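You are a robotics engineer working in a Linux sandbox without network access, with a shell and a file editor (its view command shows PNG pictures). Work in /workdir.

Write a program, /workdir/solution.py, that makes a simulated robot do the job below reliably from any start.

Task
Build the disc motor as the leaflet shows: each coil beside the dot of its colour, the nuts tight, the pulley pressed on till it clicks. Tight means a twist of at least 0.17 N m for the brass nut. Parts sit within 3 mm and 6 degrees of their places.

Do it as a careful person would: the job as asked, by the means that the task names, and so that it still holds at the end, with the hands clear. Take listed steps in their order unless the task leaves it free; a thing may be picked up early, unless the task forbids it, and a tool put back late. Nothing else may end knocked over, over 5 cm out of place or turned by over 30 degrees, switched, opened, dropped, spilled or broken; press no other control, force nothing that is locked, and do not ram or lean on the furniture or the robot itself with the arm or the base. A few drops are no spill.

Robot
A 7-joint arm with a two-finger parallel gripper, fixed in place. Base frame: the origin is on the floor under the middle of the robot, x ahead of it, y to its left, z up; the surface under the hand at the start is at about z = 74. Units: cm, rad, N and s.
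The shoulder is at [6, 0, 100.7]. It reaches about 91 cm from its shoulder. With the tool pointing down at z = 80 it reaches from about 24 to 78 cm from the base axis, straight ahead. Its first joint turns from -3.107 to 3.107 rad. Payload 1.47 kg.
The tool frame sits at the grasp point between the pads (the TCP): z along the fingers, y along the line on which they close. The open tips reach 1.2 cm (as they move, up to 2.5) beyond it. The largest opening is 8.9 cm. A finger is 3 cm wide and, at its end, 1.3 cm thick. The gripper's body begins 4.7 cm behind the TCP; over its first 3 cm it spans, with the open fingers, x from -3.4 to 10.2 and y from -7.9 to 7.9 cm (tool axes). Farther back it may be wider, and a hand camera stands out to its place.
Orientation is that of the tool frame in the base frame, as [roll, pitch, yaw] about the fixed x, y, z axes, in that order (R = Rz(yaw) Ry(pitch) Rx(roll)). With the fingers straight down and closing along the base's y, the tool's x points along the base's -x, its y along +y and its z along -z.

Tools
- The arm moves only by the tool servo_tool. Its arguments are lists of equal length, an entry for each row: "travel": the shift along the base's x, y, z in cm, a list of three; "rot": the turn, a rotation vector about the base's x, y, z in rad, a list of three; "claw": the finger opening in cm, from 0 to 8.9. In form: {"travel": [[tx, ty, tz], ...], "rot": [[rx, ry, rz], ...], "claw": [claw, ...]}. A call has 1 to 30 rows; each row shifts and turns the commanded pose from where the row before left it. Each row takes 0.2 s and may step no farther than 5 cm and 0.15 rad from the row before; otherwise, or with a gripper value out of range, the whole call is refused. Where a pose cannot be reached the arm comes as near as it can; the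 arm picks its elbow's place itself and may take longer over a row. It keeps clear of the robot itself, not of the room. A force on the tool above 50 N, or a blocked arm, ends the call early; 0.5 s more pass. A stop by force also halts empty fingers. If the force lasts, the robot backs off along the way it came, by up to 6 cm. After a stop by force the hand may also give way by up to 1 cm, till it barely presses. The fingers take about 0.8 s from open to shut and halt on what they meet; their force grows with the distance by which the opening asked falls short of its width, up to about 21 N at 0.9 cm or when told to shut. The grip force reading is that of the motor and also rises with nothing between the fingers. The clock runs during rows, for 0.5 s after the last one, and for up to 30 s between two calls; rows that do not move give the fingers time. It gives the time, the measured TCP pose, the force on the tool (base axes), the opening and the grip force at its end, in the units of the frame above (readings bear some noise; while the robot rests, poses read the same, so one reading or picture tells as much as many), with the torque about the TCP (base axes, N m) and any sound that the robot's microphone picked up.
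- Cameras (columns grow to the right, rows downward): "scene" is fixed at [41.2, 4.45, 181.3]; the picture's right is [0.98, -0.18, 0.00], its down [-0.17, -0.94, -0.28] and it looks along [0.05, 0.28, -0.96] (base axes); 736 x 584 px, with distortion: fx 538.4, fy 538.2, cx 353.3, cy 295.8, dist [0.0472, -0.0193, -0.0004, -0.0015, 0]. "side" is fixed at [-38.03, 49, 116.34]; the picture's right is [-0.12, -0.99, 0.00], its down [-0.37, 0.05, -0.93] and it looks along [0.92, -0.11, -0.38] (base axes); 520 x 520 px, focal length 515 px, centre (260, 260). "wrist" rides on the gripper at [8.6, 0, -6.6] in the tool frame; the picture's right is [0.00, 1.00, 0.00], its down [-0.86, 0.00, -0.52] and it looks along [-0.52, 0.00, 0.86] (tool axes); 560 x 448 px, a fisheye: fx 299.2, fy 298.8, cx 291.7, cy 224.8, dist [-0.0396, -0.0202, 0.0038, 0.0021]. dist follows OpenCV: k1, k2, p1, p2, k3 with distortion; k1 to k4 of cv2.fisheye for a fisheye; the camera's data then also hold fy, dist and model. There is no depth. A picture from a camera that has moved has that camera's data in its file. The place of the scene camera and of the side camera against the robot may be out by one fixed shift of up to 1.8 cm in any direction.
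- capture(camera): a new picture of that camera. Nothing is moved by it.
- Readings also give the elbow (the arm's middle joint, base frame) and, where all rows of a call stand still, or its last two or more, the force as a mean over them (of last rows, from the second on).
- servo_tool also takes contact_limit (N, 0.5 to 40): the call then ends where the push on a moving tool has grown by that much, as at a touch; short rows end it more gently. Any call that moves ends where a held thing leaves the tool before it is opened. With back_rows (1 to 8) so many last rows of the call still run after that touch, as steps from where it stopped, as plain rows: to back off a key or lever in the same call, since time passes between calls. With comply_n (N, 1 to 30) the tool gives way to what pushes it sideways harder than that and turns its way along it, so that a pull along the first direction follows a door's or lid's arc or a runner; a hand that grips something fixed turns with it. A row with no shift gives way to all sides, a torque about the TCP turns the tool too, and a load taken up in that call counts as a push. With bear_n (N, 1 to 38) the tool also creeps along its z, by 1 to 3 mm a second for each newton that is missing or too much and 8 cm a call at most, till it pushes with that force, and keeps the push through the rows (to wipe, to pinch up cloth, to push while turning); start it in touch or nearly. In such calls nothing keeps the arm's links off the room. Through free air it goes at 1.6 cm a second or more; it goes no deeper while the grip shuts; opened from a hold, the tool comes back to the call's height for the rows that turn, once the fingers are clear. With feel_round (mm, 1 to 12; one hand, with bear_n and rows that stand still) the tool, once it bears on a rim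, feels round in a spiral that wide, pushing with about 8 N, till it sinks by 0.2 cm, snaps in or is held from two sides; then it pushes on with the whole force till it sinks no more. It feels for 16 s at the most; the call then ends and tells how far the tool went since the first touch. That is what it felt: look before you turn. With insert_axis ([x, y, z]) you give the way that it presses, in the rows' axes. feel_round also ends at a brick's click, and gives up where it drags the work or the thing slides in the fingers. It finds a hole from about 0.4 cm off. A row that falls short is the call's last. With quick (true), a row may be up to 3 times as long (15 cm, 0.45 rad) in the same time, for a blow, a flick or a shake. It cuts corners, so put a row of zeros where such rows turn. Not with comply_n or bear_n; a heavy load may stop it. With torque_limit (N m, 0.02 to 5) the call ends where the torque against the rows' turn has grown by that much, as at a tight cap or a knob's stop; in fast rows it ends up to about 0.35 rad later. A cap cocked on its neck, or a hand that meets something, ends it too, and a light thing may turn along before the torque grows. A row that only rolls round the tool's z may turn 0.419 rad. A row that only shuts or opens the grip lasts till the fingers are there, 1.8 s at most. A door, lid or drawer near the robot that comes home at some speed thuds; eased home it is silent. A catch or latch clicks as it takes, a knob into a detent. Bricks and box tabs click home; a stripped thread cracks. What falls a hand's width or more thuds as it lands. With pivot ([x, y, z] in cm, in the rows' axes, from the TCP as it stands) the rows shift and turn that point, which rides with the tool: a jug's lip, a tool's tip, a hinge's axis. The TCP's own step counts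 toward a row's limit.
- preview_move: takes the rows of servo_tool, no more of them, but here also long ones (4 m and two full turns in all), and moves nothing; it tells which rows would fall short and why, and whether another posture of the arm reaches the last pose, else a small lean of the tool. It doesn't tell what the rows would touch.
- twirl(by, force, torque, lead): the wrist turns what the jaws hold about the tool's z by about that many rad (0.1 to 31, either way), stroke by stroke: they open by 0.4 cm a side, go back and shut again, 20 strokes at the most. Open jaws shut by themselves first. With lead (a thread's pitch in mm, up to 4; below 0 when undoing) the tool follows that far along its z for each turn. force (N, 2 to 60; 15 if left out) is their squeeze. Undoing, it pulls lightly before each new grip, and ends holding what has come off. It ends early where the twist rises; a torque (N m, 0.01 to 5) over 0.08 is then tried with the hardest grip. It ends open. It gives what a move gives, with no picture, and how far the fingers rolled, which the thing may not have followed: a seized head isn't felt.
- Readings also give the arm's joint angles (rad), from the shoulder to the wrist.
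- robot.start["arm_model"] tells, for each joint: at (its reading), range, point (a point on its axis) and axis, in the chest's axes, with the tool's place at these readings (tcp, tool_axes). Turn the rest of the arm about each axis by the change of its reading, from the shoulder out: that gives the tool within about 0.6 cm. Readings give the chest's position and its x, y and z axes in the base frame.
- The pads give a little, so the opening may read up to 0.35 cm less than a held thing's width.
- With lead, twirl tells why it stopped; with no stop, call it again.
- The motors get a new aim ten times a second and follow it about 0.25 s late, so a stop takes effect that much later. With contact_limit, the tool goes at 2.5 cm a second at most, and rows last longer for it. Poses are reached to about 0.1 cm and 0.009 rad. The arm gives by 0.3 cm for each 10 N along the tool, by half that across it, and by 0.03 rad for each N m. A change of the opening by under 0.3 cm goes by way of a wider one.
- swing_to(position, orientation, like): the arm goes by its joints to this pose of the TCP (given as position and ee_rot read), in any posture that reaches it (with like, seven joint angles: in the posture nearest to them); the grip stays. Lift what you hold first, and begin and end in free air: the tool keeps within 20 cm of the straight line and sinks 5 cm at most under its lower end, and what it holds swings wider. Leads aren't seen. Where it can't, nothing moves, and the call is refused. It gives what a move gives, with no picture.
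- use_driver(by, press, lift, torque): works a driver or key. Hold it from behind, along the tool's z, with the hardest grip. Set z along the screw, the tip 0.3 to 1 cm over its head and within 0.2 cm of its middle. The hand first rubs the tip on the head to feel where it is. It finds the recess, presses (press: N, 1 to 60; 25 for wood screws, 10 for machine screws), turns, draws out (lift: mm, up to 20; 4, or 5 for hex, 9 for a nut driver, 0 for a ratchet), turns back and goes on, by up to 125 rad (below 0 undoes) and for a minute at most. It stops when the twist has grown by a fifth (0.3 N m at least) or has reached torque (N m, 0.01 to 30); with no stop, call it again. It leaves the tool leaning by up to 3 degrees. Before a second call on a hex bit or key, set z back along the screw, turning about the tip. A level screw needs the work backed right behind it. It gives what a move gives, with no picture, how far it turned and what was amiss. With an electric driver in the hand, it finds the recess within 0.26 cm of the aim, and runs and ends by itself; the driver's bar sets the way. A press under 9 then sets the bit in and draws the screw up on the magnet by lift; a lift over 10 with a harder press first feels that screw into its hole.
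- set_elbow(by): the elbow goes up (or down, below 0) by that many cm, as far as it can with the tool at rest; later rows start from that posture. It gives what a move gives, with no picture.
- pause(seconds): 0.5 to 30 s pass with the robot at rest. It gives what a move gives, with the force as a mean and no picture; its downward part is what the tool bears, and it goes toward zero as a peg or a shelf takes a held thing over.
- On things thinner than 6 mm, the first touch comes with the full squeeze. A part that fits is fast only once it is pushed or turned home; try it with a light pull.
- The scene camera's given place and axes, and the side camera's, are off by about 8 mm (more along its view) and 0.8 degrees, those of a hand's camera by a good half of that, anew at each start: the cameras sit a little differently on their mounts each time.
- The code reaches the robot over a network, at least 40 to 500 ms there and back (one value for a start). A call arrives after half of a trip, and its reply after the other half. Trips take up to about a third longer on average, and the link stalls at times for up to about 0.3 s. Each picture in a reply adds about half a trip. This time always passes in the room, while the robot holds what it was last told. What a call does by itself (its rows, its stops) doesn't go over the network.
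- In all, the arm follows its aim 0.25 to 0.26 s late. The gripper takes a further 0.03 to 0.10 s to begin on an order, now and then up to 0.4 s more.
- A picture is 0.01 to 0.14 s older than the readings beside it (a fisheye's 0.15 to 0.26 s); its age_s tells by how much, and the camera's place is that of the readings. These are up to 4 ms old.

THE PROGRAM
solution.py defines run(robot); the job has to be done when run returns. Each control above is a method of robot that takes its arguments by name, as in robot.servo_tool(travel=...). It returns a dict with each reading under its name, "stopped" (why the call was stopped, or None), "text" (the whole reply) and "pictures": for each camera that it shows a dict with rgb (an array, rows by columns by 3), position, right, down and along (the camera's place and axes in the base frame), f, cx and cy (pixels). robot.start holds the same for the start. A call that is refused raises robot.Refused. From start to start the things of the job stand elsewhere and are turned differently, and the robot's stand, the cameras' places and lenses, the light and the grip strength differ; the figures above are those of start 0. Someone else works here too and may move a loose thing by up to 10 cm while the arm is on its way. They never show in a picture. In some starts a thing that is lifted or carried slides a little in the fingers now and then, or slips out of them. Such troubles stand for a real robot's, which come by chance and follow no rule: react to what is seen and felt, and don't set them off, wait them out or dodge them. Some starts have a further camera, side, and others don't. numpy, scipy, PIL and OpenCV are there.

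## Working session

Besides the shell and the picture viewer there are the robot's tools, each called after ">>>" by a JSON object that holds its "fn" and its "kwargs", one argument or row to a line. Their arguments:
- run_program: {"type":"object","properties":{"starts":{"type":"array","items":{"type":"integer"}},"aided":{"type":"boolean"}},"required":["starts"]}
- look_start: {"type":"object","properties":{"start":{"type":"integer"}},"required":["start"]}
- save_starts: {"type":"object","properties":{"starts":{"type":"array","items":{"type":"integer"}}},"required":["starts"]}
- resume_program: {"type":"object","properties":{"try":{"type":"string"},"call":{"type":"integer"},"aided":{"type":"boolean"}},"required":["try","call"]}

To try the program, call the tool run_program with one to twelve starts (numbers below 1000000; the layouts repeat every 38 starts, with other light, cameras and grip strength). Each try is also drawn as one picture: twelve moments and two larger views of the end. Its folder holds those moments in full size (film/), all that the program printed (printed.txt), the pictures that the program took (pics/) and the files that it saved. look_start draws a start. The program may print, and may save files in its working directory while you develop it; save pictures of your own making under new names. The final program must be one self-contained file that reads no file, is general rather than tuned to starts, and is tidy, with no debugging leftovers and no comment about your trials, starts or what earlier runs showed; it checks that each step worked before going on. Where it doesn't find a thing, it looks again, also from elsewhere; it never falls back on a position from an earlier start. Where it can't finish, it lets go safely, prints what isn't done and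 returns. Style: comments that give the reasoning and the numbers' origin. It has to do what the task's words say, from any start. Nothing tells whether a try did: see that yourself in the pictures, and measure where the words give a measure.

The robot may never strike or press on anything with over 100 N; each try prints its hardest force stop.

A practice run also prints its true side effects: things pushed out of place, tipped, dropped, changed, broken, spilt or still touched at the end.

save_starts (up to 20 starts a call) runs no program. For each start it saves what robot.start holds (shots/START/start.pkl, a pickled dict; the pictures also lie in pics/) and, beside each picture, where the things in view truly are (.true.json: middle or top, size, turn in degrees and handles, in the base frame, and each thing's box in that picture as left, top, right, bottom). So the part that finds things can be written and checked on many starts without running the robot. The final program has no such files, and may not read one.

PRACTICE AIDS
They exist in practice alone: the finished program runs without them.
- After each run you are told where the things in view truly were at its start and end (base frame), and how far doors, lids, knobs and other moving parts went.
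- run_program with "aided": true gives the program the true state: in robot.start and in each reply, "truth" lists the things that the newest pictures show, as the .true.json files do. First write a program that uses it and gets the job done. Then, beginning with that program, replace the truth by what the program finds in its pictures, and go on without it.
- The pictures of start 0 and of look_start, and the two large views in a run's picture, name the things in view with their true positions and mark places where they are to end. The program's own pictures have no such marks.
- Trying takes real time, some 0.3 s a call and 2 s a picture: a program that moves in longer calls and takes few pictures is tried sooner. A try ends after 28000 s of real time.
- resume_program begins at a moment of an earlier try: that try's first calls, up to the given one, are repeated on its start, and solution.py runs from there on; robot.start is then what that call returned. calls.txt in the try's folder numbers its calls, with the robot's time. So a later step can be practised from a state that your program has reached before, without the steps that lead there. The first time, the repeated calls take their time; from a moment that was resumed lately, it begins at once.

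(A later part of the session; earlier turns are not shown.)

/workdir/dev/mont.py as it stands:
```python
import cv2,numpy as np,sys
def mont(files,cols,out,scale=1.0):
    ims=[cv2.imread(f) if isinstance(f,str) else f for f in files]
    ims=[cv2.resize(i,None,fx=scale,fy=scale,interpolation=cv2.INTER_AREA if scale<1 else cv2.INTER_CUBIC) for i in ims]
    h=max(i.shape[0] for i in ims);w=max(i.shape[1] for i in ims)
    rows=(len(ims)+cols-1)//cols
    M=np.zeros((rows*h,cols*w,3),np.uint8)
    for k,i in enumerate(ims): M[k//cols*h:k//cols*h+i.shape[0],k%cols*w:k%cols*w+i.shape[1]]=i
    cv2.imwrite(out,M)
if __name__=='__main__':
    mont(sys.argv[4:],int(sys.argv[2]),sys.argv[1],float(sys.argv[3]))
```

View /workdir/v/a.png

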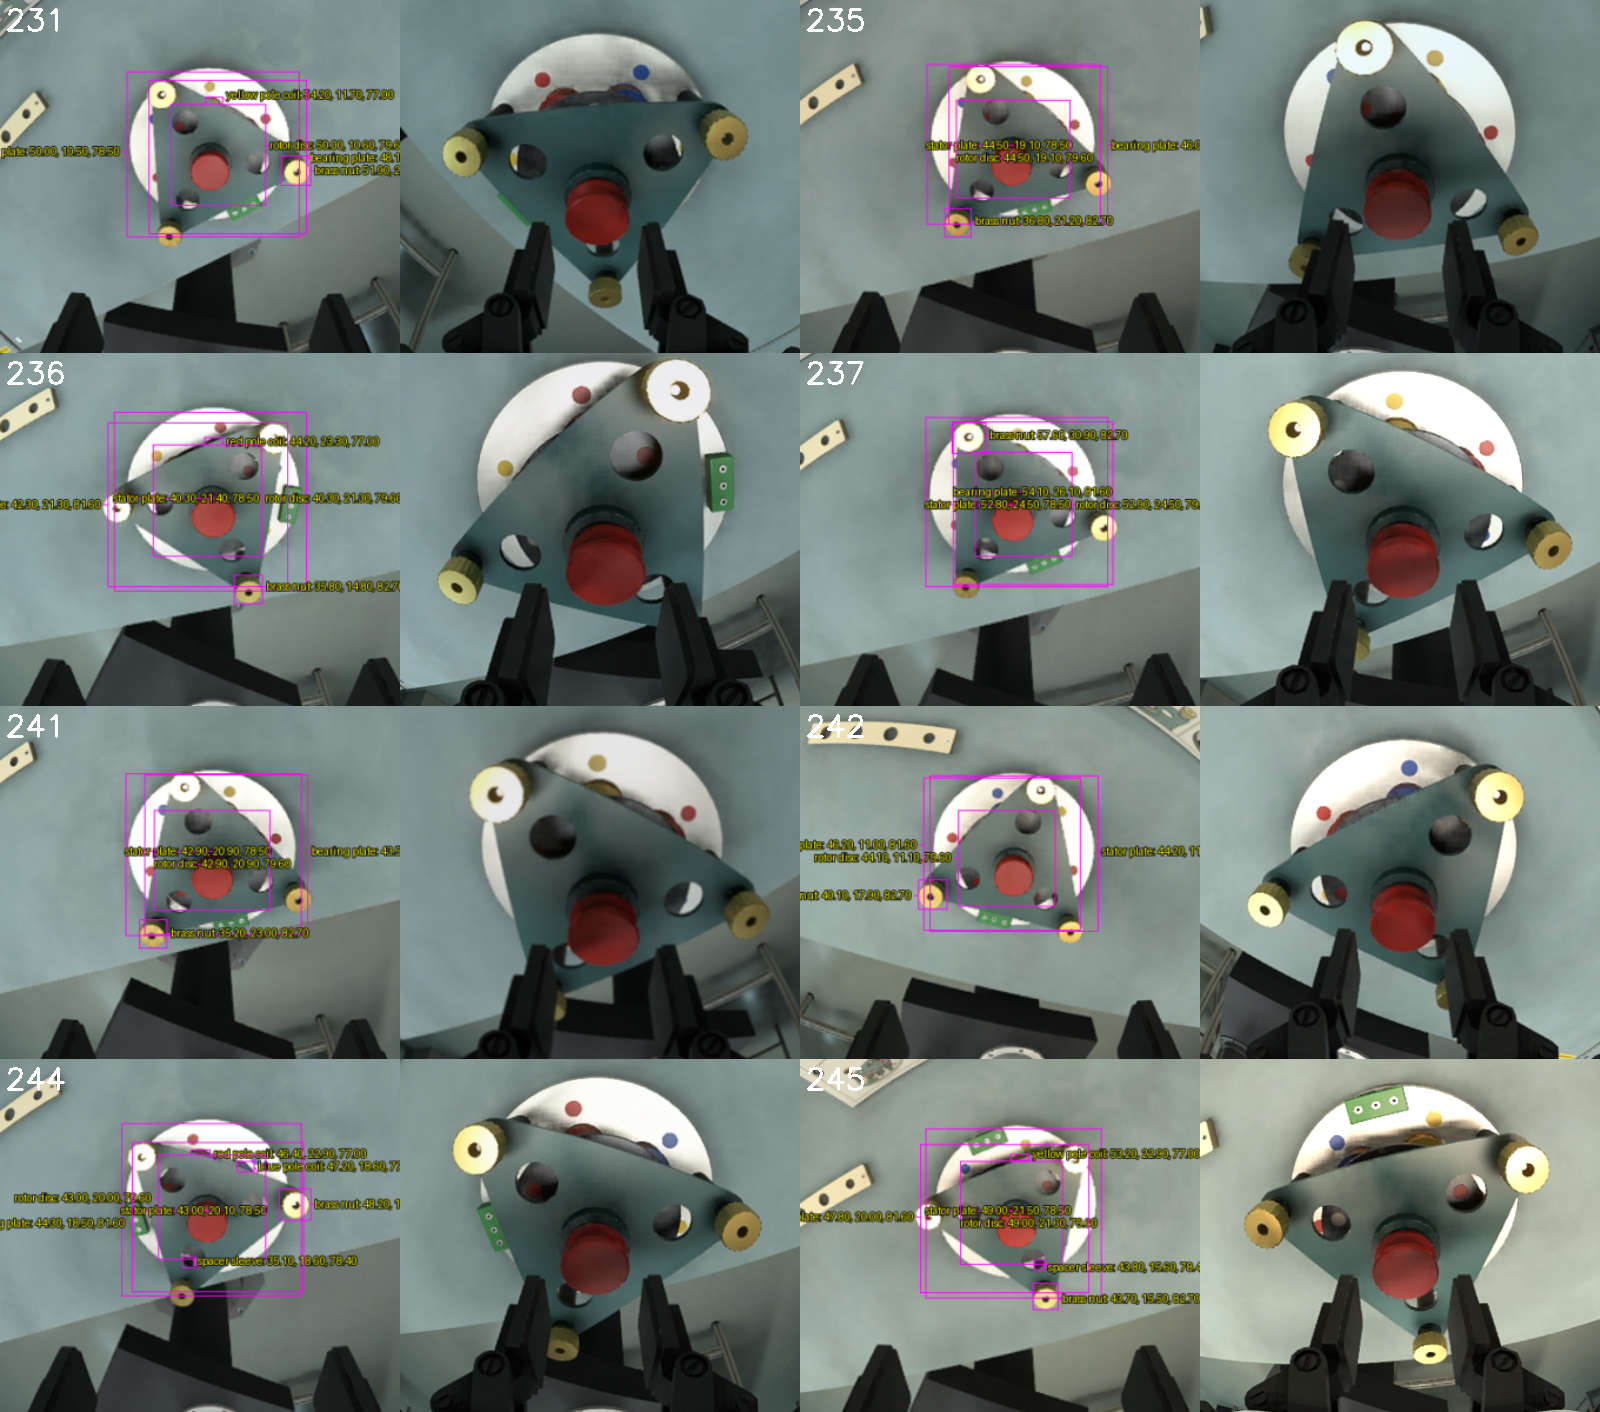

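```bash
cd /workdir && ls runs | tail -5 && wc -l solution.py && grep -n "range(14)" -n src/*.py solution.py && grep -n "def screw_on" -A75 src/e_job.py
```

```text
027_start237
027_start241
027_start242
027_start244
027_start245
1955 solution.py
src/e_job.py:758:        for stroke in range(14):  # the 6 mm of thread take 7 strokes
solution.py:1823:        for stroke in range(14):  # the 6 mm of thread take 7 strokes
753:    def screw_on(self):
754-        """Spin the nut down in long strokes of the wrist, then let twirl tighten it."""
755-        arm, start = self.arm, self.arm.aim.copy()
756-        # 0.24 N m leaves a margin over the 0.17 asked for. A weak grip slips on the nut before that.
757-        torques = [0.24, 0.21, 0.19]
758-        for stroke in range(14):  # the 6 mm of thread take 7 strokes
759-            if stroke:
760-                arm.grip(self.width + 0.9)
761-                arm.roll_to(start[3])
762-                arm.grip(0)
763-                if abs(arm.gap - self.width) > 0.3:
764-                    break
765-            if arm.roll_to(start[3] - STROKE, PITCH * STROKE / TAU, torque_limit=0.1):
766-                reply = arm.note(arm.robot.twirl(by=1.5, lead=10 * PITCH, torque=torques[0]))
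767-                arm.catch_up()
768-                log('twirl', torques[0], reply['stopped'])  #DBG
769-                if 'torque asked' in (reply['stopped'] or ''):
770-                    return
771-                if stroke > 1:  # before that, it is only the thread's first bite that stops a stroke
772-                    torques = torques[1:] or torques
773-        raise Trouble('the nut did not get tight')
774-
775-    def press(self, seat, gap, force):
776-        """Push the seated part home with the finger tips; tells how far it then stands proud."""
777-        arm, top = self.arm, seat.height + SHAPES[seat.kind].height
778-
779-        def at(level):
780-            return aim_with([0, 0, finger_tip(gap)], self.seat_position(seat, level), arm.aim[3], 0)
781-
782-        arm.claw = max(arm.claw, 2.5)
783-        self.travel(at(seat.entry + 2.5))
784-        arm.grip(gap)
785-        arm.move(at(top + 0.8), at(top - 0.3 - 0.03 * force), step=0.2, contact_limit=force)
786-        proud = arm.hand[2, 3] - finger_tip(gap) - self.table - top
787-        log('pressed', proud)  #DBG
788-        arm.move(at(seat.entry + 2.5), step=1.0)
789-        arm.grip(4.5)
790-        return proud
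791-
792-    def sits_in(self, thing, seat):
793-        """Whether a part that slipped or was let go is in this seat already, a nut on its thread."""
794-        offset = thing.position - self.seat_position(seat, seat.height)
795-        slack = {'nut': THREAD - seat.height, 'pulley': 0.5}.get(seat.kind, 0)
796-        return lean_of(thing.pose) < 0.1 and np.hypot(*offset[:2]) < 0.3 and offset[2] < slack + 0.2
797-
798-    def verify(self, seat):
799-        """The part's edges must show where the leaflet has it."""
800-        view = self.arm.look()
801-        self.track_stator(view, self.seated(seat))
802-        seen = self.seated(seat); log('VERIFY', seat.name, settle(seen, [view], self.things(), 0.4), seen.position - self.seated(seat).position)  #DBG
803-        if not still_there(self.seated(seat), [view], self.things()):
804-            raise Trouble(f'the {seat.name} does not show in its place')
805-
806-    def parts_for(self, seat):
807-        parts = [thing for thing in self.loose if (thing.kind, thing.colour) == (seat.kind, seat.colour)]
808-        if not parts:
809-            raise Trouble(f'no {seat.kind} was found')
810-        return parts
811-
812-    def fit_part(self, seat):
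813-        log('SEAT', seat.name, seat.colour)  #DBG
814-        self.step = self.seats.index(seat)  #DBG
815-        # What lies on or by the motor goes first, as it may be in the way of the others.
816-        thing = min(self.parts_for(seat), key=lambda part: np.linalg.norm(part.position - self.stator.position))
817-        if not self.sits_in(thing, seat):
818-            self.take(thing, seat)
819-            self.insert(seat)
820-        elif seat.kind == 'nut':
821-            thing.pose = make_pose(thing.position)
822-            self.pick(thing, self.plan_grasp(thing, [STROKE / 2]))
823-        else:
824-            self.loose.remove(thing)
825-            self.travel(np.array([*self.seat_position(seat, 14), bearing_of(thing.position), 0]))
826-        if seat.kind == 'nut':
827-            try:
828-                self.screw_on()
```

```bash
cd /workdir && cat dev/build.sh && cat dev/keep.sh && cat dev/end.py
```

```text
# dev/build.sh [final]: joins src/*.py into solution.py; "final" strips the #DBG lines
cd /workdir; if [ "$1" = final ]; then cat src/*.py | grep -v '#DBG' > solution.py; else cat src/*.py > solution.py; fi; python3 -c "import solution"
# copies the wrist pictures of runs into keep/, where a restart doesn't remove them
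cd /workdir; for r in "$@"; do mkdir -p keep/$(basename $r); cp -n runs/$(basename $r)/pics/*_wrist.png keep/$(basename $r)/; done
"""dev/end.py runs: for each run, the wrist view after the shaft or sixth coil went in, and the last two views"""
import sys,glob,cv2,numpy as np
sys.path.insert(0,'/workdir/dev')
from mont import mont
ims=[]
for run in sys.argv[1:]:
    F=sorted(glob.glob(f'{run}/pics/*_wrist.png'),key=lambda p:int(p.split('/')[-1].split('_')[0]))
    film=cv2.imread(f'{run}/film.png')
    a=cv2.resize(film[600:900,790:1130],(400,353));cv2.putText(a,run.split('start')[1],(5,30),0,1,(255,255,255),2)
    dbg=bool(glob.glob(f'{run}/log.txt'))
    b=cv2.resize(cv2.imread(F[-2 if dbg else -1])[30:400,80:500],(400,353))
    ims+=[a,b]
mont(ims,4,'/workdir/v/a.png')
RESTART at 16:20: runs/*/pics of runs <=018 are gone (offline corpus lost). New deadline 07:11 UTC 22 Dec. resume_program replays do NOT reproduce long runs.
017: 6/10. fails: bearing in seat not found (15), lying/leaning shaft rejected (17, 27), coil wedged by poles (26). 24: twirl 0.24 not reached (weak grip?), far sleeve missed by find.
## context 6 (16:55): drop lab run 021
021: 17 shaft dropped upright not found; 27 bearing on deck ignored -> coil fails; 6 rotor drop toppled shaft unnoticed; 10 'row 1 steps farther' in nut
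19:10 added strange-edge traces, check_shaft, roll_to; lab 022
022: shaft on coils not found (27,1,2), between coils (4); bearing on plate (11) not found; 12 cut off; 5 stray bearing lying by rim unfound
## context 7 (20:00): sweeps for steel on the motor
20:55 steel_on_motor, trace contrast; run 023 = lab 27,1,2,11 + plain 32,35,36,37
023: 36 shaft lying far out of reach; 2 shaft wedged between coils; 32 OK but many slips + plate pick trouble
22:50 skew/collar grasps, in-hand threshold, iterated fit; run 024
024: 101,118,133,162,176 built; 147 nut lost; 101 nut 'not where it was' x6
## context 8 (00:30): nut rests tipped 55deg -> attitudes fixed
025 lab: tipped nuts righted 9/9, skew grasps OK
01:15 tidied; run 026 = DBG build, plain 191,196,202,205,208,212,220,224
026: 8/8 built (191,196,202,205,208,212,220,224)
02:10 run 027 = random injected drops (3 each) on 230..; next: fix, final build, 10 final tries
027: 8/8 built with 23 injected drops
```

```bash
cd /workdir && grep -n "twirl" -B3 -A3 runs/027_start242/log.txt | head -80; grep -n "twirl" runs/027_start242/calls.txt | head -20
```

```text
788-lowered 0.01
789-    941.5 [52.11 11.09 85.71] e [-0.05  0.    0.05] [  0.6   0.1 244.7] F [-0.2  0.1 -0.2] g 2.5 f 21.0 q [-0.13  0.03  0.81  0.23] stopped in row 10: the torque grew by the amount asked; the commanded pose is now the measured one 
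790-    948.5 [52.16 11.14 85.69] e [ 0.05  0.05 -0.02] [  -0.8   -0.3 -150.2] F [0.1 0.6 0.1] g 3.79 f 0.1 q [-0.24  0.06  0.81  1.72]  
791:twirl 0.24 None
792-    949.7 [52.16 11.14 85.69] e [0. 0. 0.] [-0.   0.4 -0. ] F [ 1.1  0.5 -1.5] g 3.4 f 0.1 q [-0.24  0.06  0.81  1.72]  
793-    952.9 [52.14 11.1  85.78] e [-0.02 -0.04  0.09] [0.5 0.1 0.2] F [0.7 0.2 0.1] g 3.4 f 0.1 q [ 0.16 -0.03  0.8  -2.68]  
794-    954.1 [52.12 11.1  85.74] e [-0.04 -0.04  0.05] [ 0.2 -0.  -0. ] F [ 0.2 -1.9  0.4] g 2.45 f 21.1 q [ 0.16 -0.03  0.8  -2.68]  
--
818-    1014.0 [52.14 11.09 85.16] e [-0.02 -0.05 -0.01] [ 0.6 -0.3 -0.2] F [-1.5 -2.2  0.3] g 2.48 f 20.7 q [ 0.33 -0.07  0.78 -2.65]  
819-    1015.7 [52.11 11.18 85.14] e [-0.05  0.04  0.05] [   0.6   -0.7 -191.6] F [-1.4  2.  -0.9] g 2.48 f 21.0 q [ 0.23 -0.06  0.77 -1.62] stopped in row 5: the torque grew by the amount asked; the commanded pose is now the measured one 
820-    1024.0 [52.2  11.14 85.13] e [ 0.09 -0.04 -0.01] [   0.9   -0.9 -150.7] F [-0.6 -0.2 -0.2] g 3.8 f 0.0 q [ 0.1  -0.03  0.77 -0.14]  
821:twirl 0.24 None
822-    1025.2 [52.2  11.14 85.13] e [0. 0. 0.] [-0.3 -0.1 -0. ] F [ 0.2 -0.6  0.7] g 3.41 f 0.0 q [ 0.1  -0.03  0.77 -0.14]  
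823-    1028.3 [52.17 11.11 85.18] e [-0.03 -0.03  0.05] [ 0.4 -0.6 -0.4] F [ 0.3 -0.8 -0.3] g 3.41 f 0.0 q [ 0.34 -0.08  0.78 -2.64]  
824-    1029.6 [52.16 11.1  85.18] e [-0.04 -0.04  0.05] [ 0.5 -0.5 -0.4] F [-0.8  0.5  0.1] g 2.48 f 20.6 q [ 0.34 -0.08  0.78 -2.64]  
825-    1031.0 [52.16 11.09 85.14] e [-0.04 -0.05  0.1 ] [   0.7   -0.4 -101.6] F [-1.1  0.7 -0.5] g 2.48 f 20.4 q [ 0.32 -0.08  0.78 -2.51] stopped in row 3: the torque grew by the amount asked; the commanded pose is now the measured one 
826-    1046.7 [52.14 11.12 85.14] e [-0.02  0.03  0.  ] [   0.8   -0.4 -149.8] F [0.2 0.3 0.7] g 3.77 f 0.1 q [ 0.19 -0.05  0.78 -1.03]  
827:twirl 0.21 None
828-    1048.2 [52.14 11.12 85.14] e [0. 0. 0.] [-0.2 -0.6 -0. ] F [-0.2 -0.9  0.5] g 3.38 f 0.1 q [ 0.19 -0.05  0.78 -1.03]  
829-    1050.0 [52.19 11.16 85.08] e [ 0.05  0.04 -0.06] [ 0.5  0.4 -0. ] F [ 0.3 -0.1  0. ] g 3.38 f 0.0 q [ 0.34 -0.08  0.79 -2.64]  
830-    1051.3 [52.21 11.07 85.11] e [ 0.07 -0.05 -0.03] [ 0.5  0.4 -0.4] F [-1.6 -2.5  0.3] g 2.49 f 21.0 q [ 0.34 -0.08  0.79 -2.64]  
831-    1052.6 [52.08 11.09 85.  ] e [-0.06 -0.03 -0.05] [  -0.     0.3 -102.6] F [-0.2 -0.8 -0.4] g 2.43 f 21.3 q [ 0.33 -0.08  0.79 -2.5 ] stopped in row 3: the torque grew by the amount asked; the commanded pose is now the measured one 
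832-    1061.0 [52.17 11.09 85.06] e [0.09 0.   0.06] [   0.1    0.3 -150.3] F [ 0.1 -0.2 -0.3] g 3.77 f 0.0 q [ 0.19 -0.04  0.78 -1.03]  
833:twirl 0.19 None
834-    1062.4 [52.16 11.09 85.05] e [-0.01  0.   -0.01] [0.  0.2 0. ] F [-0.2 -0.8  0.5] g 3.39 f 0.1 q [ 0.19 -0.04  0.78 -1.03]  
835-    1064.2 [52.15 11.02 85.07] e [-0.02 -0.07  0.01] [-0.4 -0.2  0.3] F [ 0.   1.3 -1. ] g 3.39 f 0.1 q [ 0.35 -0.09  0.78 -2.63]  
836-    1065.6 [52.15 11.07 85.07] e [-0.02 -0.02  0.01] [-0.2 -0.3 -0. ] F [0.  1.5 0.2] g 2.45 f 20.9 q [ 0.35 -0.09  0.78 -2.63]  
837-    1066.9 [52.19 11.06 85.  ] e [ 0.02 -0.03  0.03] [   0.4   -0.4 -108.6] F [ 2.1 -0.1 -0.1] g 2.41 f 20.4 q [ 0.33 -0.08  0.78 -2.44] stopped in row 3: the torque grew by the amount asked; the commanded pose is now the measured one 
838-    1078.2 [52.19 11.06 84.99] e [ 0.    0.   -0.01] [ 0.1  0.1 -0.9] F [-0.2 -0.2 -1. ] g 3.73 f 0.0 q [ 0.33 -0.09  0.78 -2.42] the twist at the wrist rose to the torque asked for 
839:twirl 0.19 the twist at the wrist rose to the torque asked for
840-    1079.2 [52.19 11.07 84.99] e [0.   0.01 0.  ] [ 0.1 -0.   0. ] F [-0.8  0.  -0.1] g 3.73 f 0.0 q [ 0.33 -0.09  0.78 -2.42]  
841-    1080.8 [52.16 11.07 87.93] e [-0.03  0.01 -0.07] [ 0.1 -0.   0. ] F [-0.2  0.2  0.3] g 3.73 f 0.0 q [ 0.33 -0.06  0.85 -2.44]  
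842-    1082.2 [52.18 11.06 87.91] e [-0.01  0.   -0.09] [ 0.1 -0.   0. ] F [-0.1 -0.5 -0.2] g 3.73 f 0.0 q [ 0.33 -0.06  0.85 -2.44]  
--
896-    1173.2 [40.13 17.93 85.14] e [-0.01  0.01 -0.03] [ 0.3  0.3 -0.2] F [-0.3 -1.5  1.3] g 2.44 f 20.7 q [ 0.08  0.02  0.72 -2.71]  
897-    1177.1 [40.12 17.95 85.07] e [-0.02  0.03 -0.02] [0.1 0.4 2.7] F [-0.7  0.4  0.6] g 2.44 f 21.5 q [0.38 0.06 0.73 2.63] stopped in row 14: the torque grew by the amount asked; the commanded pose is now the measured one 
898-    1195.6 [40.11 17.96 85.07] e [-0.01  0.01  0.  ] [ 0.1  0.4 73.8] F [-0.7  0.   0.6] g 3.76 f 0.1 q [0.34 0.04 0.73 1.9 ] the twist at the wrist rose to the torque asked for 
899:twirl 0.24 the twist at the wrist rose to the torque asked for
900-    1196.5 [40.11 17.96 85.07] e [0. 0. 0.] [-0.   0.4 -0. ] F [-0.3  0.9  0.5] g 3.76 f 0.1 q [0.34 0.04 0.73 1.9 ]  
901-    1198.1 [40.08 17.97 88.1 ] e [-0.03  0.01 -0.03] [-0.   0.4 -0. ] F [-0.4  0.2  0.6] g 3.76 f 0.1 q [0.33 0.07 0.83 1.88]  
902-    1199.3 [40.09 17.98 88.09] e [-0.02  0.02 -0.04] [-0.   0.4 -0. ] F [-0.3 -0.3  0.3] g 3.76 f 0.1 q [0.33 0.07 0.83 1.88]  
--
960-    1300.0 [40.13  4.08 85.14] e [-0.05  0.01 -0.05] [ 0.1 -0.3  0.2] F [ 0.  -0.3  0. ] g 2.48 f 20.9 q [-0.04 -0.01  0.72 -2.69]  
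961-    1301.2 [40.16  4.08 85.12] e [-0.02  0.01  0.02] [  0.2  -0.4 -99.7] F [ 0.6 -1.3 -0.7] g 2.41 f 21.0 q [-0.04 -0.01  0.72 -2.57] stopped in row 3: the torque grew by the amount asked; the commanded pose is now the measured one 
962-    1313.6 [40.17  4.11 85.1 ] e [ 0.01  0.03 -0.02] [ -0.1  -0.  -55.3] F [ 0.  -0.2  0.7] g 3.79 f 0.1 q [ 0.03  0.    0.72 -2.03] the twist at the wrist rose to the torque asked for 
963:twirl 0.24 the twist at the wrist rose to the torque asked for
964-    1314.5 [40.17  4.11 85.11] e [0.   0.   0.01] [-0.  0. -0.] F [-1.1  0.   0.1] g 3.79 f 0.0 q [ 0.03  0.    0.72 -2.03]  
965-    1315.9 [40.09  4.14 88.1 ] e [-0.08  0.03  0.05] [-0.  0. -0.] F [ 0.7 -0.3 -0.2] g 3.79 f 0.1 q [ 0.02  0.    0.82 -2.03]  
966-    1317.2 [40.11  4.14 88.08] e [-0.06  0.03  0.03] [-0.  0. -0.] F [-0.6 -0.5  0.6] g 3.79 f 0.0 q [ 0.02  0.    0.82 -2.03]  
496:496 948.5 s twirl
525:525 1024.0 s twirl
530:530 1046.7 s twirl
535:535 1061.0 s twirl
540:540 1078.2 s twirl
586:586 1195.6 s twirl
636:636 1313.6 s twirl
```

```bash
cd /workdir && sed -n 826,900p src/e_job.py; cat runs/027_start242/printed.txt | head -40
```

```text
        if seat.kind == 'nut':
            try:
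                self.screw_on()
            finally:  # whatever happens, the nut stays on its thread
                self.release(1.3)
        elif self.held:
            self.release(0.7)
        # 1.7 cm leaves the shaft free between the fingers.
        if seat.name == 'upper bearing' and self.press(seat, 1.7, 5) > 0.25:
            raise Trouble('the upper bearing stands proud')
        if seat.kind == 'pulley' and 'snap' not in self.arm.sounds:
            self.press(seat, 0, 20)
            if 'snap' not in self.arm.sounds:
                raise Trouble('the pulley did not click')
        self.verify(seat)
        seat.done, self.arm.sounds, self.searched, self.fumbled = True, '', [], []

    def let_go(self):
        """Put down what the hand still holds after trouble."""
        if self.held and self.arm.gap < self.width - 0.6:
            self.held = None
        if self.held:
            self.set_down()

    def check_shaft(self):
        """Only its bearing holds the shaft up, so a falling rotor can knock both out of their seats."""
        bearing, shaft = (seat for seat in self.seats if seat.name in ('lower bearing', 'shaft'))
        others = [thing for thing in self.things() if thing.kind != 'shaft']
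        if not still_there(self.seated(shaft), self.views_round(self.stator.position + 4 * UP), others):
            bearing.done = shaft.done = False
            for thing in list(self.loose):
                if thing.kind == 'rotor' and apart(thing, self.stator) < -3:
                    self.pick(thing, self.plan_grasp(thing))
                    self.set_down()
            raise Trouble('the shaft has been knocked over')

    def build(self):
        """Work through the leaflet. After trouble, put down what is held and look everything over."""
        surveyed, attempts, troubles = False, 0, Counter()
        while (seat := next((seat for seat in self.seats if not seat.done), None)) and troubles[seat] < TRIES:
            if self.seats.index(seat) > DROPS.get('last', 99): return  #DBG
            try:
                if not surveyed:
                    self.let_go()
                    attempts += 1
                    self.survey(attempts - 1)
                    if seat.kind == 'rotor':
                        self.check_shaft()
                    self.parts_for(seat)
                    surveyed, attempts = True, 0
                if not any(seat.done for seat in self.seats):
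                    self.bring_stator_within_reach()
                self.fit_part(seat)
            # A search that comes up empty ends in a ValueError, and calls for another look too.
            except (Trouble, self.arm.robot.Refused, ValueError) as trouble:
                log('EXC', __import__('traceback').format_exc()) if isinstance(trouble, ValueError) else 0  #DBG
                print(f'{seat.name}: {str(trouble)[:70]}')
                log('TROUBLE', trouble, 'at', self.arm.reply['clock'])  #DBG
                troubles[seat] += 1
                troubles[seat] += ('was found' in str(trouble)) * 2 * bool(DROPS) - ('TEST' in str(trouble))  #DBG
                if surveyed:
                    self.last_seen, surveyed = self.arm.hand[:3, 3], False


DROPS = {}  #DBG
def run(robot):
    global LOG, DUMP; LOG = open('log.txt', 'w'); DUMP = open('looks.pkl', 'wb'); t0 = time.time()  #DBG
    job = Job(robot)
    job.step = -1; test_setup(job)  #DBG
    job.build()
    for step in (job.let_go, job.withdraw):
        try:
            step()
        except (Trouble, robot.Refused, ValueError) as trouble:
            print(f'At the end: {trouble}')
sleeve: TEST DROP
bearing plate: TEST DROP
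pulley: TEST DROP
The motor is built.
```

```bash
cd /workdir && cat dev/nuts.py; python3 - <<'E'
import glob,re
rows=[]
for f in sorted(glob.glob('runs/02[4-7]_*/log.txt')):
    L=open(f).read().split('\n')
    first=True
    for i,l in enumerate(L):
        if l.startswith('SEAT'): first=True
        if l.startswith('twirl'):
            a=L[i-2].split();b=L[i-1]
            m=re.search(r'\[\s*(\S+)\s+(\S+)\s+(\S+?)\s*\]',L[i-2]);m2=re.search(r'\[\s*(\S+)\s+(\S+)\s+(\S+?)\s*\]',b)
            g=re.search(r' g (\S+) f (\S+)',L[i-2])
            print(f.split('/')[1],l.split()[1],'OK ' if 'asked' in l else 'no ',m.group(3),m2.group(3),g.groups(),round(float(b.split()[0])-float(a[0]),1), l[11:60] if 'asked' not in l else '')
E
```

```text
import re,glob,sys
for f in sorted(glob.glob('/workdir/runs/02[3-9]_*/log.txt')):
    out=[];on=False
    for l in open(f):
        if l.startswith('SEAT'): on=l.startswith('SEAT nut');go=False
        if on and l.startswith('lowered'): go=True;roll=0;q=None;F=[];tw=[];t=0;pg=9
        elif on and go:
            m=re.search(r'^ +([\d.]+) .* g ([\d.]+) f ([\d.]+) q \[([^\]]*)\]',l)
            if m:
                g,fo,qq=float(m[2]),float(m[3]),float(m[4].split()[3])
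                if fo>8: F.append(fo)
                if fo>8 and (q is None or pg<2.7): roll+=qq-(q if q is not None else -2.7)
                dt=float(m[1])-t;t=float(m[1]);q=qq;pg=g
            if l.startswith('twirl'): tw.append('%s%s(%ds@%.1f)'%(l.split()[1],'+' if 'rose' in l else '-',dt,roll/6.283))
            if l.startswith('VERIFY'): out.append('F%.0f %s'%(sorted(F)[len(F)//2],' '.join(tw)));go=False
    if out: print(f.split('/')[-2],' | '.join(out))
024_start101 0.24 OK  85.11 85.11 ('2.41', '28.4') 17.4 
024_start101 0.24 OK  84.99 84.97 ('2.44', '27.7') 12.1 
024_start101 0.24 OK  85.04 85.09 ('2.49', '28.1') 13.8 
024_start118 0.24 OK  85.02 84.99 ('2.4', '25.0') 11.9 
024_start118 0.24 no  85.74 85.69 ('2.49', '25.1') 13.0 None
024_start118 0.21 OK  85.19 85.19 ('2.39', '24.7') 11.6 
024_start118 0.24 OK  85.07 85.07 ('2.45', '24.7') 11.7 
024_start133 0.24 OK  85.08 85.05 ('2.44', '27.9') 18.2 
024_start133 0.24 no  85.64 85.61 ('2.49', '28.2') 6.9 None
024_start133 0.21 OK  84.97 84.96 ('2.41', '28.0') 12.0 
024_start133 0.24 OK  85.08 85.06 ('2.48', '27.4') 12.0 
024_start147 0.24 OK  85.03 85.02 ('2.49', '27.7') 18.5 
024_start147 0.24 OK  85.07 85.1 ('2.46', '27.7') 18.8 
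024_start162 0.24 no  85.72 85.68 ('2.51', '27.7') 7.3 None
024_start162 0.21 OK  85.15 85.17 ('2.48', '28.3') 13.4 
024_start162 0.24 OK  85.08 85.05 ('2.44', '28.0') 18.4 
024_start162 0.24 OK  85.13 85.15 ('2.49', '28.4') 13.7 
024_start176 0.24 OK  85.12 85.13 ('2.45', '27.7') 17.4 
024_start176 0.24 no  85.58 85.56 ('2.42', '28.1') 7.0 None
024_start176 0.21 OK  84.99 84.99 ('2.4', '27.7') 11.3 
024_start176 0.24 OK  85.13 85.13 ('2.4', '28.1') 11.5 
026_start191 0.24 no  85.67 85.64 ('2.37', '22.9') 7.1 None
026_start191 0.21 OK  85.06 85.06 ('2.42', '23.2') 12.3 
026_start191 0.24 OK  85.21 85.2 ('2.47', '23.1') 19.8 
026_start191 0.24 OK  85.06 85.04 ('2.5', '22.8') 19.6 
026_start196 0.24 OK  85.06 85.07 ('2.45', '27.9') 11.9 
026_start196 0.24 OK  85.14 85.12 ('2.4', '27.3') 11.8 
026_start196 0.24 OK  85.12 85.11 ('2.41', '27.8') 11.9 
026_start202 0.24 OK  85.17 85.14 ('2.45', '20.1') 11.4 
026_start202 0.24 OK  85.12 85.07 ('2.48', '19.7') 21.9 
026_start202 0.24 no  85.3 85.29 ('2.42', '20.0') 21.1 None
026_start202 0.21 OK  85.31 85.3 ('2.48', '19.7') 12.4 
026_start205 0.24 OK  85. 85. ('2.4', '28.0') 11.2 
026_start205 0.24 no  85.62 85.59 ('2.45', '27.6') 6.9 None
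026_start205 0.21 OK  85.04 85.04 ('2.39', '27.6') 11.8 
026_start205 0.24 OK  85.14 85.13 ('2.49', '27.3') 12.9 
026_start208 0.24 OK  85.28 85.29 ('2.4', '27.6') 11.8 
026_start208 0.24 OK  85.16 85.16 ('2.38', '27.6') 12.0 
026_start208 0.24 no  85.67 85.65 ('2.4', '28.4') 7.0 None
026_start208 0.21 OK  85.12 85.14 ('2.38', '27.8') 11.5 
026_start212 0.24 OK  84.92 84.94 ('2.41', '27.5') 11.7 
026_start212 0.24 OK  84.99 84.99 ('2.4', '28.0') 11.9 
026_start212 0.24 OK  85.02 85.02 ('2.43', '28.1') 18.3 
026_start220 0.24 OK  85.06 85.04 ('2.43', '25.8') 18.0 
026_start220 0.24 OK  84.98 84.97 ('2.4', '25.8') 12.2 
026_start220 0.24 OK  85.02 85. ('2.46', '25.5') 21.0 
026_start224 0.24 no  86.17 86.15 ('2.37', '28.2') 13.4 None
026_start224 0.21 OK  85.59 85.59 ('2.41', '28.4') 11.3 
026_start224 0.24 OK  85.11 85.1 ('2.46', '28.0') 13.0 
026_start224 0.24 OK  85.06 85.06 ('2.5', '27.9') 11.7 
027_start231 0.24 OK  85.08 85.06 ('2.48', '28.1') 14.2 
027_start231 0.24 no  85.98 85.94 ('2.38', '28.2') 7.1 None
027_start231 0.24 OK  85.37 85.37 ('2.41', '28.0') 12.1 
027_start231 0.24 OK  85.02 85.06 ('2.43', '27.6') 18.2 
027_start235 0.24 OK  85.12 85.12 ('2.39', '28.3') 11.1 
027_start235 0.24 OK  85.08 85.08 ('2.4', '28.1') 11.5 
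027_start235 0.24 OK  85.08 85.09 ('2.49', '27.7') 20.3 
027_start236 0.24 OK  85. 84.95 ('2.46', '27.6') 17.7 
027_start236 0.24 OK  85.07 85.06 ('2.41', '28.1') 12.2 
027_start236 0.24 no  85.58 85.55 ('2.45', '27.6') 19.7 None
027_start236 0.24 OK  85.07 85.07 ('2.39', '27.6') 11.6 
027_start237 0.24 OK  84.98 84.99 ('2.43', '25.8') 11.2 
027_start237 0.24 OK  85.04 85.05 ('2.45', '25.8') 18.2 
027_start237 0.24 OK  85.19 85.19 ('2.43', '25.6') 11.6 
027_start241 0.24 OK  85.07 85.07 ('2.48', '27.6') 12.1 
027_start241 0.24 OK  84.99 85.02 ('2.46', '27.9') 21.2 
027_start241 0.24 OK  85.08 85.08 ('2.46', '28.1') 17.9 
027_start242 0.24 no  85.71 85.69 ('2.5', '21.0') 7.0 None
027_start242 0.24 no  85.14 85.13 ('2.48', '21.0') 8.3 None
027_start242 0.21 no  85.14 85.14 ('2.48', '20.4') 15.7 None
027_start242 0.19 no  85. 85.06 ('2.43', '21.3') 8.4 None
027_start242 0.19 OK  85. 84.99 ('2.41', '20.4') 11.3 
027_start242 0.24 OK  85.07 85.07 ('2.44', '21.5') 18.5 
027_start242 0.24 OK  85.12 85.1 ('2.41', '21.0') 12.4 
027_start244 0.24 OK  85.19 85.18 ('2.39', '27.9') 11.9 
027_start244 0.24 OK  85.01 84.96 ('2.41', '27.4') 18.1 
027_start244 0.24 no  85.13 85.12 ('2.39', '27.6') 17.0 None
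027_start244 0.21 OK  85.08 85.08 ('2.45', '27.6') 11.3 
027_start245 0.24 OK  85.07 85.05 ('2.43', '27.5') 20.7 
027_start245 0.24 OK  85.16 85.16 ('2.48', '27.6') 12.3 
027_start245 0.24 OK  85.08 85.07 ('2.44', '28.0') 12.1 
```

```bash
cd /workdir && grep -n "nut" src/b_shapes.py src/a_head.py | head -30; grep -n "def finger_tip" -A8 src/*.py; grep -n "def roll_to" -A22 src/d_arm.py; grep -n "def insert" -A75 src/e_job.py; grep -n "STROKE\b" src/*.py | head -4
```

```text
src/b_shapes.py:96:    'nut': Shape([(0, 0, 0.7, 0.03, 0.86), (0, 0, 1.22, 0.86, 1.99)], [(0, 0, 0.34, z) for z in (0.03, 1.99)]),
src/c_vision.py:11:def finger_tip(gap):
src/c_vision.py-12-    """How far the tips reach beyond the TCP: they swing on 5.5 cm links, 1.2 open, 2.5 shut."""
src/c_vision.py-13-    return np.sqrt(5.5 ** 2 - (gap / 2 - 0.9) ** 2) - 3.0
src/c_vision.py-14-
src/c_vision.py-15-
src/c_vision.py-16-def finger_boxes(gap):
src/c_vision.py-17-    """Tip, back and knuckle of both fingers as x, y and z spans in the tool frame."""
src/c_vision.py-18-    tip = finger_tip(gap)
src/c_vision.py-19-    steps = ((0.9, 1.6, 0), (1.4, 4.2, 1.4), (3.5, 9.0, 4.2))  # thickness; from, to behind the tip
214:    def roll_to(self, yaw, sink=0.0, **options):
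215-        """Sink, then turn upright about the tool's own axis; such rows may turn by 0.419 rad."""
216-        first = np.array([*self.aim[:2], self.aim[2] - sink, self.aim[3], 0])
217-        count = int(abs(yaw - first[3]) / 0.417) + 2
218-        return self.rows(list(np.linspace(first, [*first[:3], yaw, 0], count)), **options)
219-
220-    def grip(self, opening):
221-        self.claw = opening
222-        self.rows([self.aim])
223-
224-    def look(self):
225-        """A picture lags the readings by up to 0.26 s, so the arm has to come to rest first."""
226-        self.note(self.robot.pause(seconds=0.5))
227-        picture = self.robot.capture(camera='wrist')['pictures']['wrist']
228-        view = View(picture, self.hand[:3, 3], self.gap, self.mount)
229-        if self.mat is not None:
230-            view.set_mat(self.mat)
231-        self.looks = getattr(self, 'looks', 0) + 1; log('look', self.looks)  #DBG
232-        job = self.job; pickle.dump(dict(pic={k: v for k, v in picture.items() if k != 'rgb'}, tcp=self.hand[:3, 3], gap=self.gap, mount=self.mount, mat=self.mat, things=[(t.kind, t.pose, t.colour) for t in (job.things() if job.stator else [])], held=job.held and (job.held.kind, job.grasp, job.held.colour)), DUMP); DUMP.flush()  #DBG
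233-        return view
234-
235-    def look_from(self, aims):
236-        """A view from each of the aims that the arm can get to."""
718:    def insert(self, seat):
719-        """Lower the held part into its seat. If it lands on a rim, feel round for the hole."""
720-        arm, height = self.arm, THREAD if seat.kind == 'nut' else seat.height
721-        # The fingers land on the plate's boss 0.3 cm before the upper bearing is home.
722-        home = 0.55 if seat.name == 'upper bearing' else 0.25
723-        # A part's height in the hand may be misjudged by 0.4 cm, but a rim would hold it higher still.
724-        past_the_rim = np.clip((seat.entry - height) / 2, home, 0.55)
725-        # Parts slide home with less than 8 N; the pulley's catch takes about 10 N.
726-        force, beyond = {'nut': (4, 0.45), 'pulley': (14, 0.9)}.get(seat.kind, (8, 0.45))
727-        yaw, _ = self.plan_drop(self.seat_position(seat, height), self.yaws_for(seat))
728-
729-        def at(level):
730-            return self.aim_for(self.seat_position(seat, level), yaw)
731-
732-        self.travel(at(seat.entry + 1.2))
733-        for _ in range(2):
734-            # Part and stator are measured in the same picture, so the camera's errors cancel.
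735-            view = arm.look()
736-            self.check_held(view)
737-            self.check_stator(view)
738-            yaw = min(self.yaws_for(seat), key=lambda y: abs(y - yaw)) if seat.kind == 'plate' else yaw
739-            arm.move(at(seat.entry + 0.3), at(height - beyond), step=0.3, contact_limit=force)
740-            log('lowered', self.above_seat(height))  #DBG
741-            if self.above_seat(height) > home and 'snap' not in arm.sounds:
742-                arm.rows([arm.aim] * 2, bear_n=10, feel_round=4, insert_axis=[0, 0, -1])
743-                arm.catch_up(yaw)
744-                log('felt', self.above_seat(height))  #DBG
745-            # Well below the seat, the part has gone down beside it.
746-            if -0.75 < self.above_seat(height) < past_the_rim or 'snap' in arm.sounds:
747-                return
748-            if arm.move(raised(arm.aim, -self.above_seat(seat.entry + 1.2)), step=0.45, contact_limit=8):
749-                self.release(0.7)  # it is stuck, and more pull would lift the stator
750-                break
751-        raise Trouble(f'the {seat.name} did not go home')
752-
753-    def screw_on(self):
754-        """Spin the nut down in long strokes of the wrist, then let twirl tighten it."""
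755-        arm, start = self.arm, self.arm.aim.copy()
756-        # 0.24 N m leaves a margin over the 0.17 asked for. A weak grip slips on the nut before that.
757-        torques = [0.24, 0.21, 0.19]
758-        for stroke in range(14):  # the 6 mm of thread take 7 strokes
759-            if stroke:
760-                arm.grip(self.width + 0.9)
761-                arm.roll_to(start[3])
762-                arm.grip(0)
763-                if abs(arm.gap - self.width) > 0.3:
764-                    break
765-            if arm.roll_to(start[3] - STROKE, PITCH * STROKE / TAU, torque_limit=0.1):
766-                reply = arm.note(arm.robot.twirl(by=1.5, lead=10 * PITCH, torque=torques[0]))
767-                arm.catch_up()
768-                log('twirl', torques[0], reply['stopped'])  #DBG
769-                if 'torque asked' in (reply['stopped'] or ''):
770-                    return
771-                if stroke > 1:  # before that, it is only the thread's first bite that stops a stroke
772-                    torques = torques[1:] or torques
773-        raise Trouble('the nut did not get tight')
774-
775-    def press(self, seat, gap, force):
776-        """Push the seated part home with the finger tips; tells how far it then stands proud."""
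777-        arm, top = self.arm, seat.height + SHAPES[seat.kind].height
778-
779-        def at(level):
780-            return aim_with([0, 0, finger_tip(gap)], self.seat_position(seat, level), arm.aim[3], 0)
781-
782-        arm.claw = max(arm.claw, 2.5)
783-        self.travel(at(seat.entry + 2.5))
784-        arm.grip(gap)
785-        arm.move(at(top + 0.8), at(top - 0.3 - 0.03 * force), step=0.2, contact_limit=force)
786-        proud = arm.hand[2, 3] - finger_tip(gap) - self.table - top
787-        log('pressed', proud)  #DBG
788-        arm.move(at(seat.entry + 2.5), step=1.0)
789-        arm.grip(4.5)
790-        return proud
791-
792-    def sits_in(self, thing, seat):
793-        """Whether a part that slipped or was let go is in this seat already, a nut on its thread."""
src/e_job.py:19:STROKE, PITCH, THREAD = 5.4, 0.1, 8.3  # one turn of the wrist; the studs' pitch; where a nut bites
src/e_job.py:689:            return np.array([bearing + STROKE / 2])
src/e_job.py:765:            if arm.roll_to(start[3] - STROKE, PITCH * STROKE / TAU, torque_limit=0.1):
src/e_job.py:822:            self.pick(thing, self.plan_grasp(thing, [STROKE / 2]))
```

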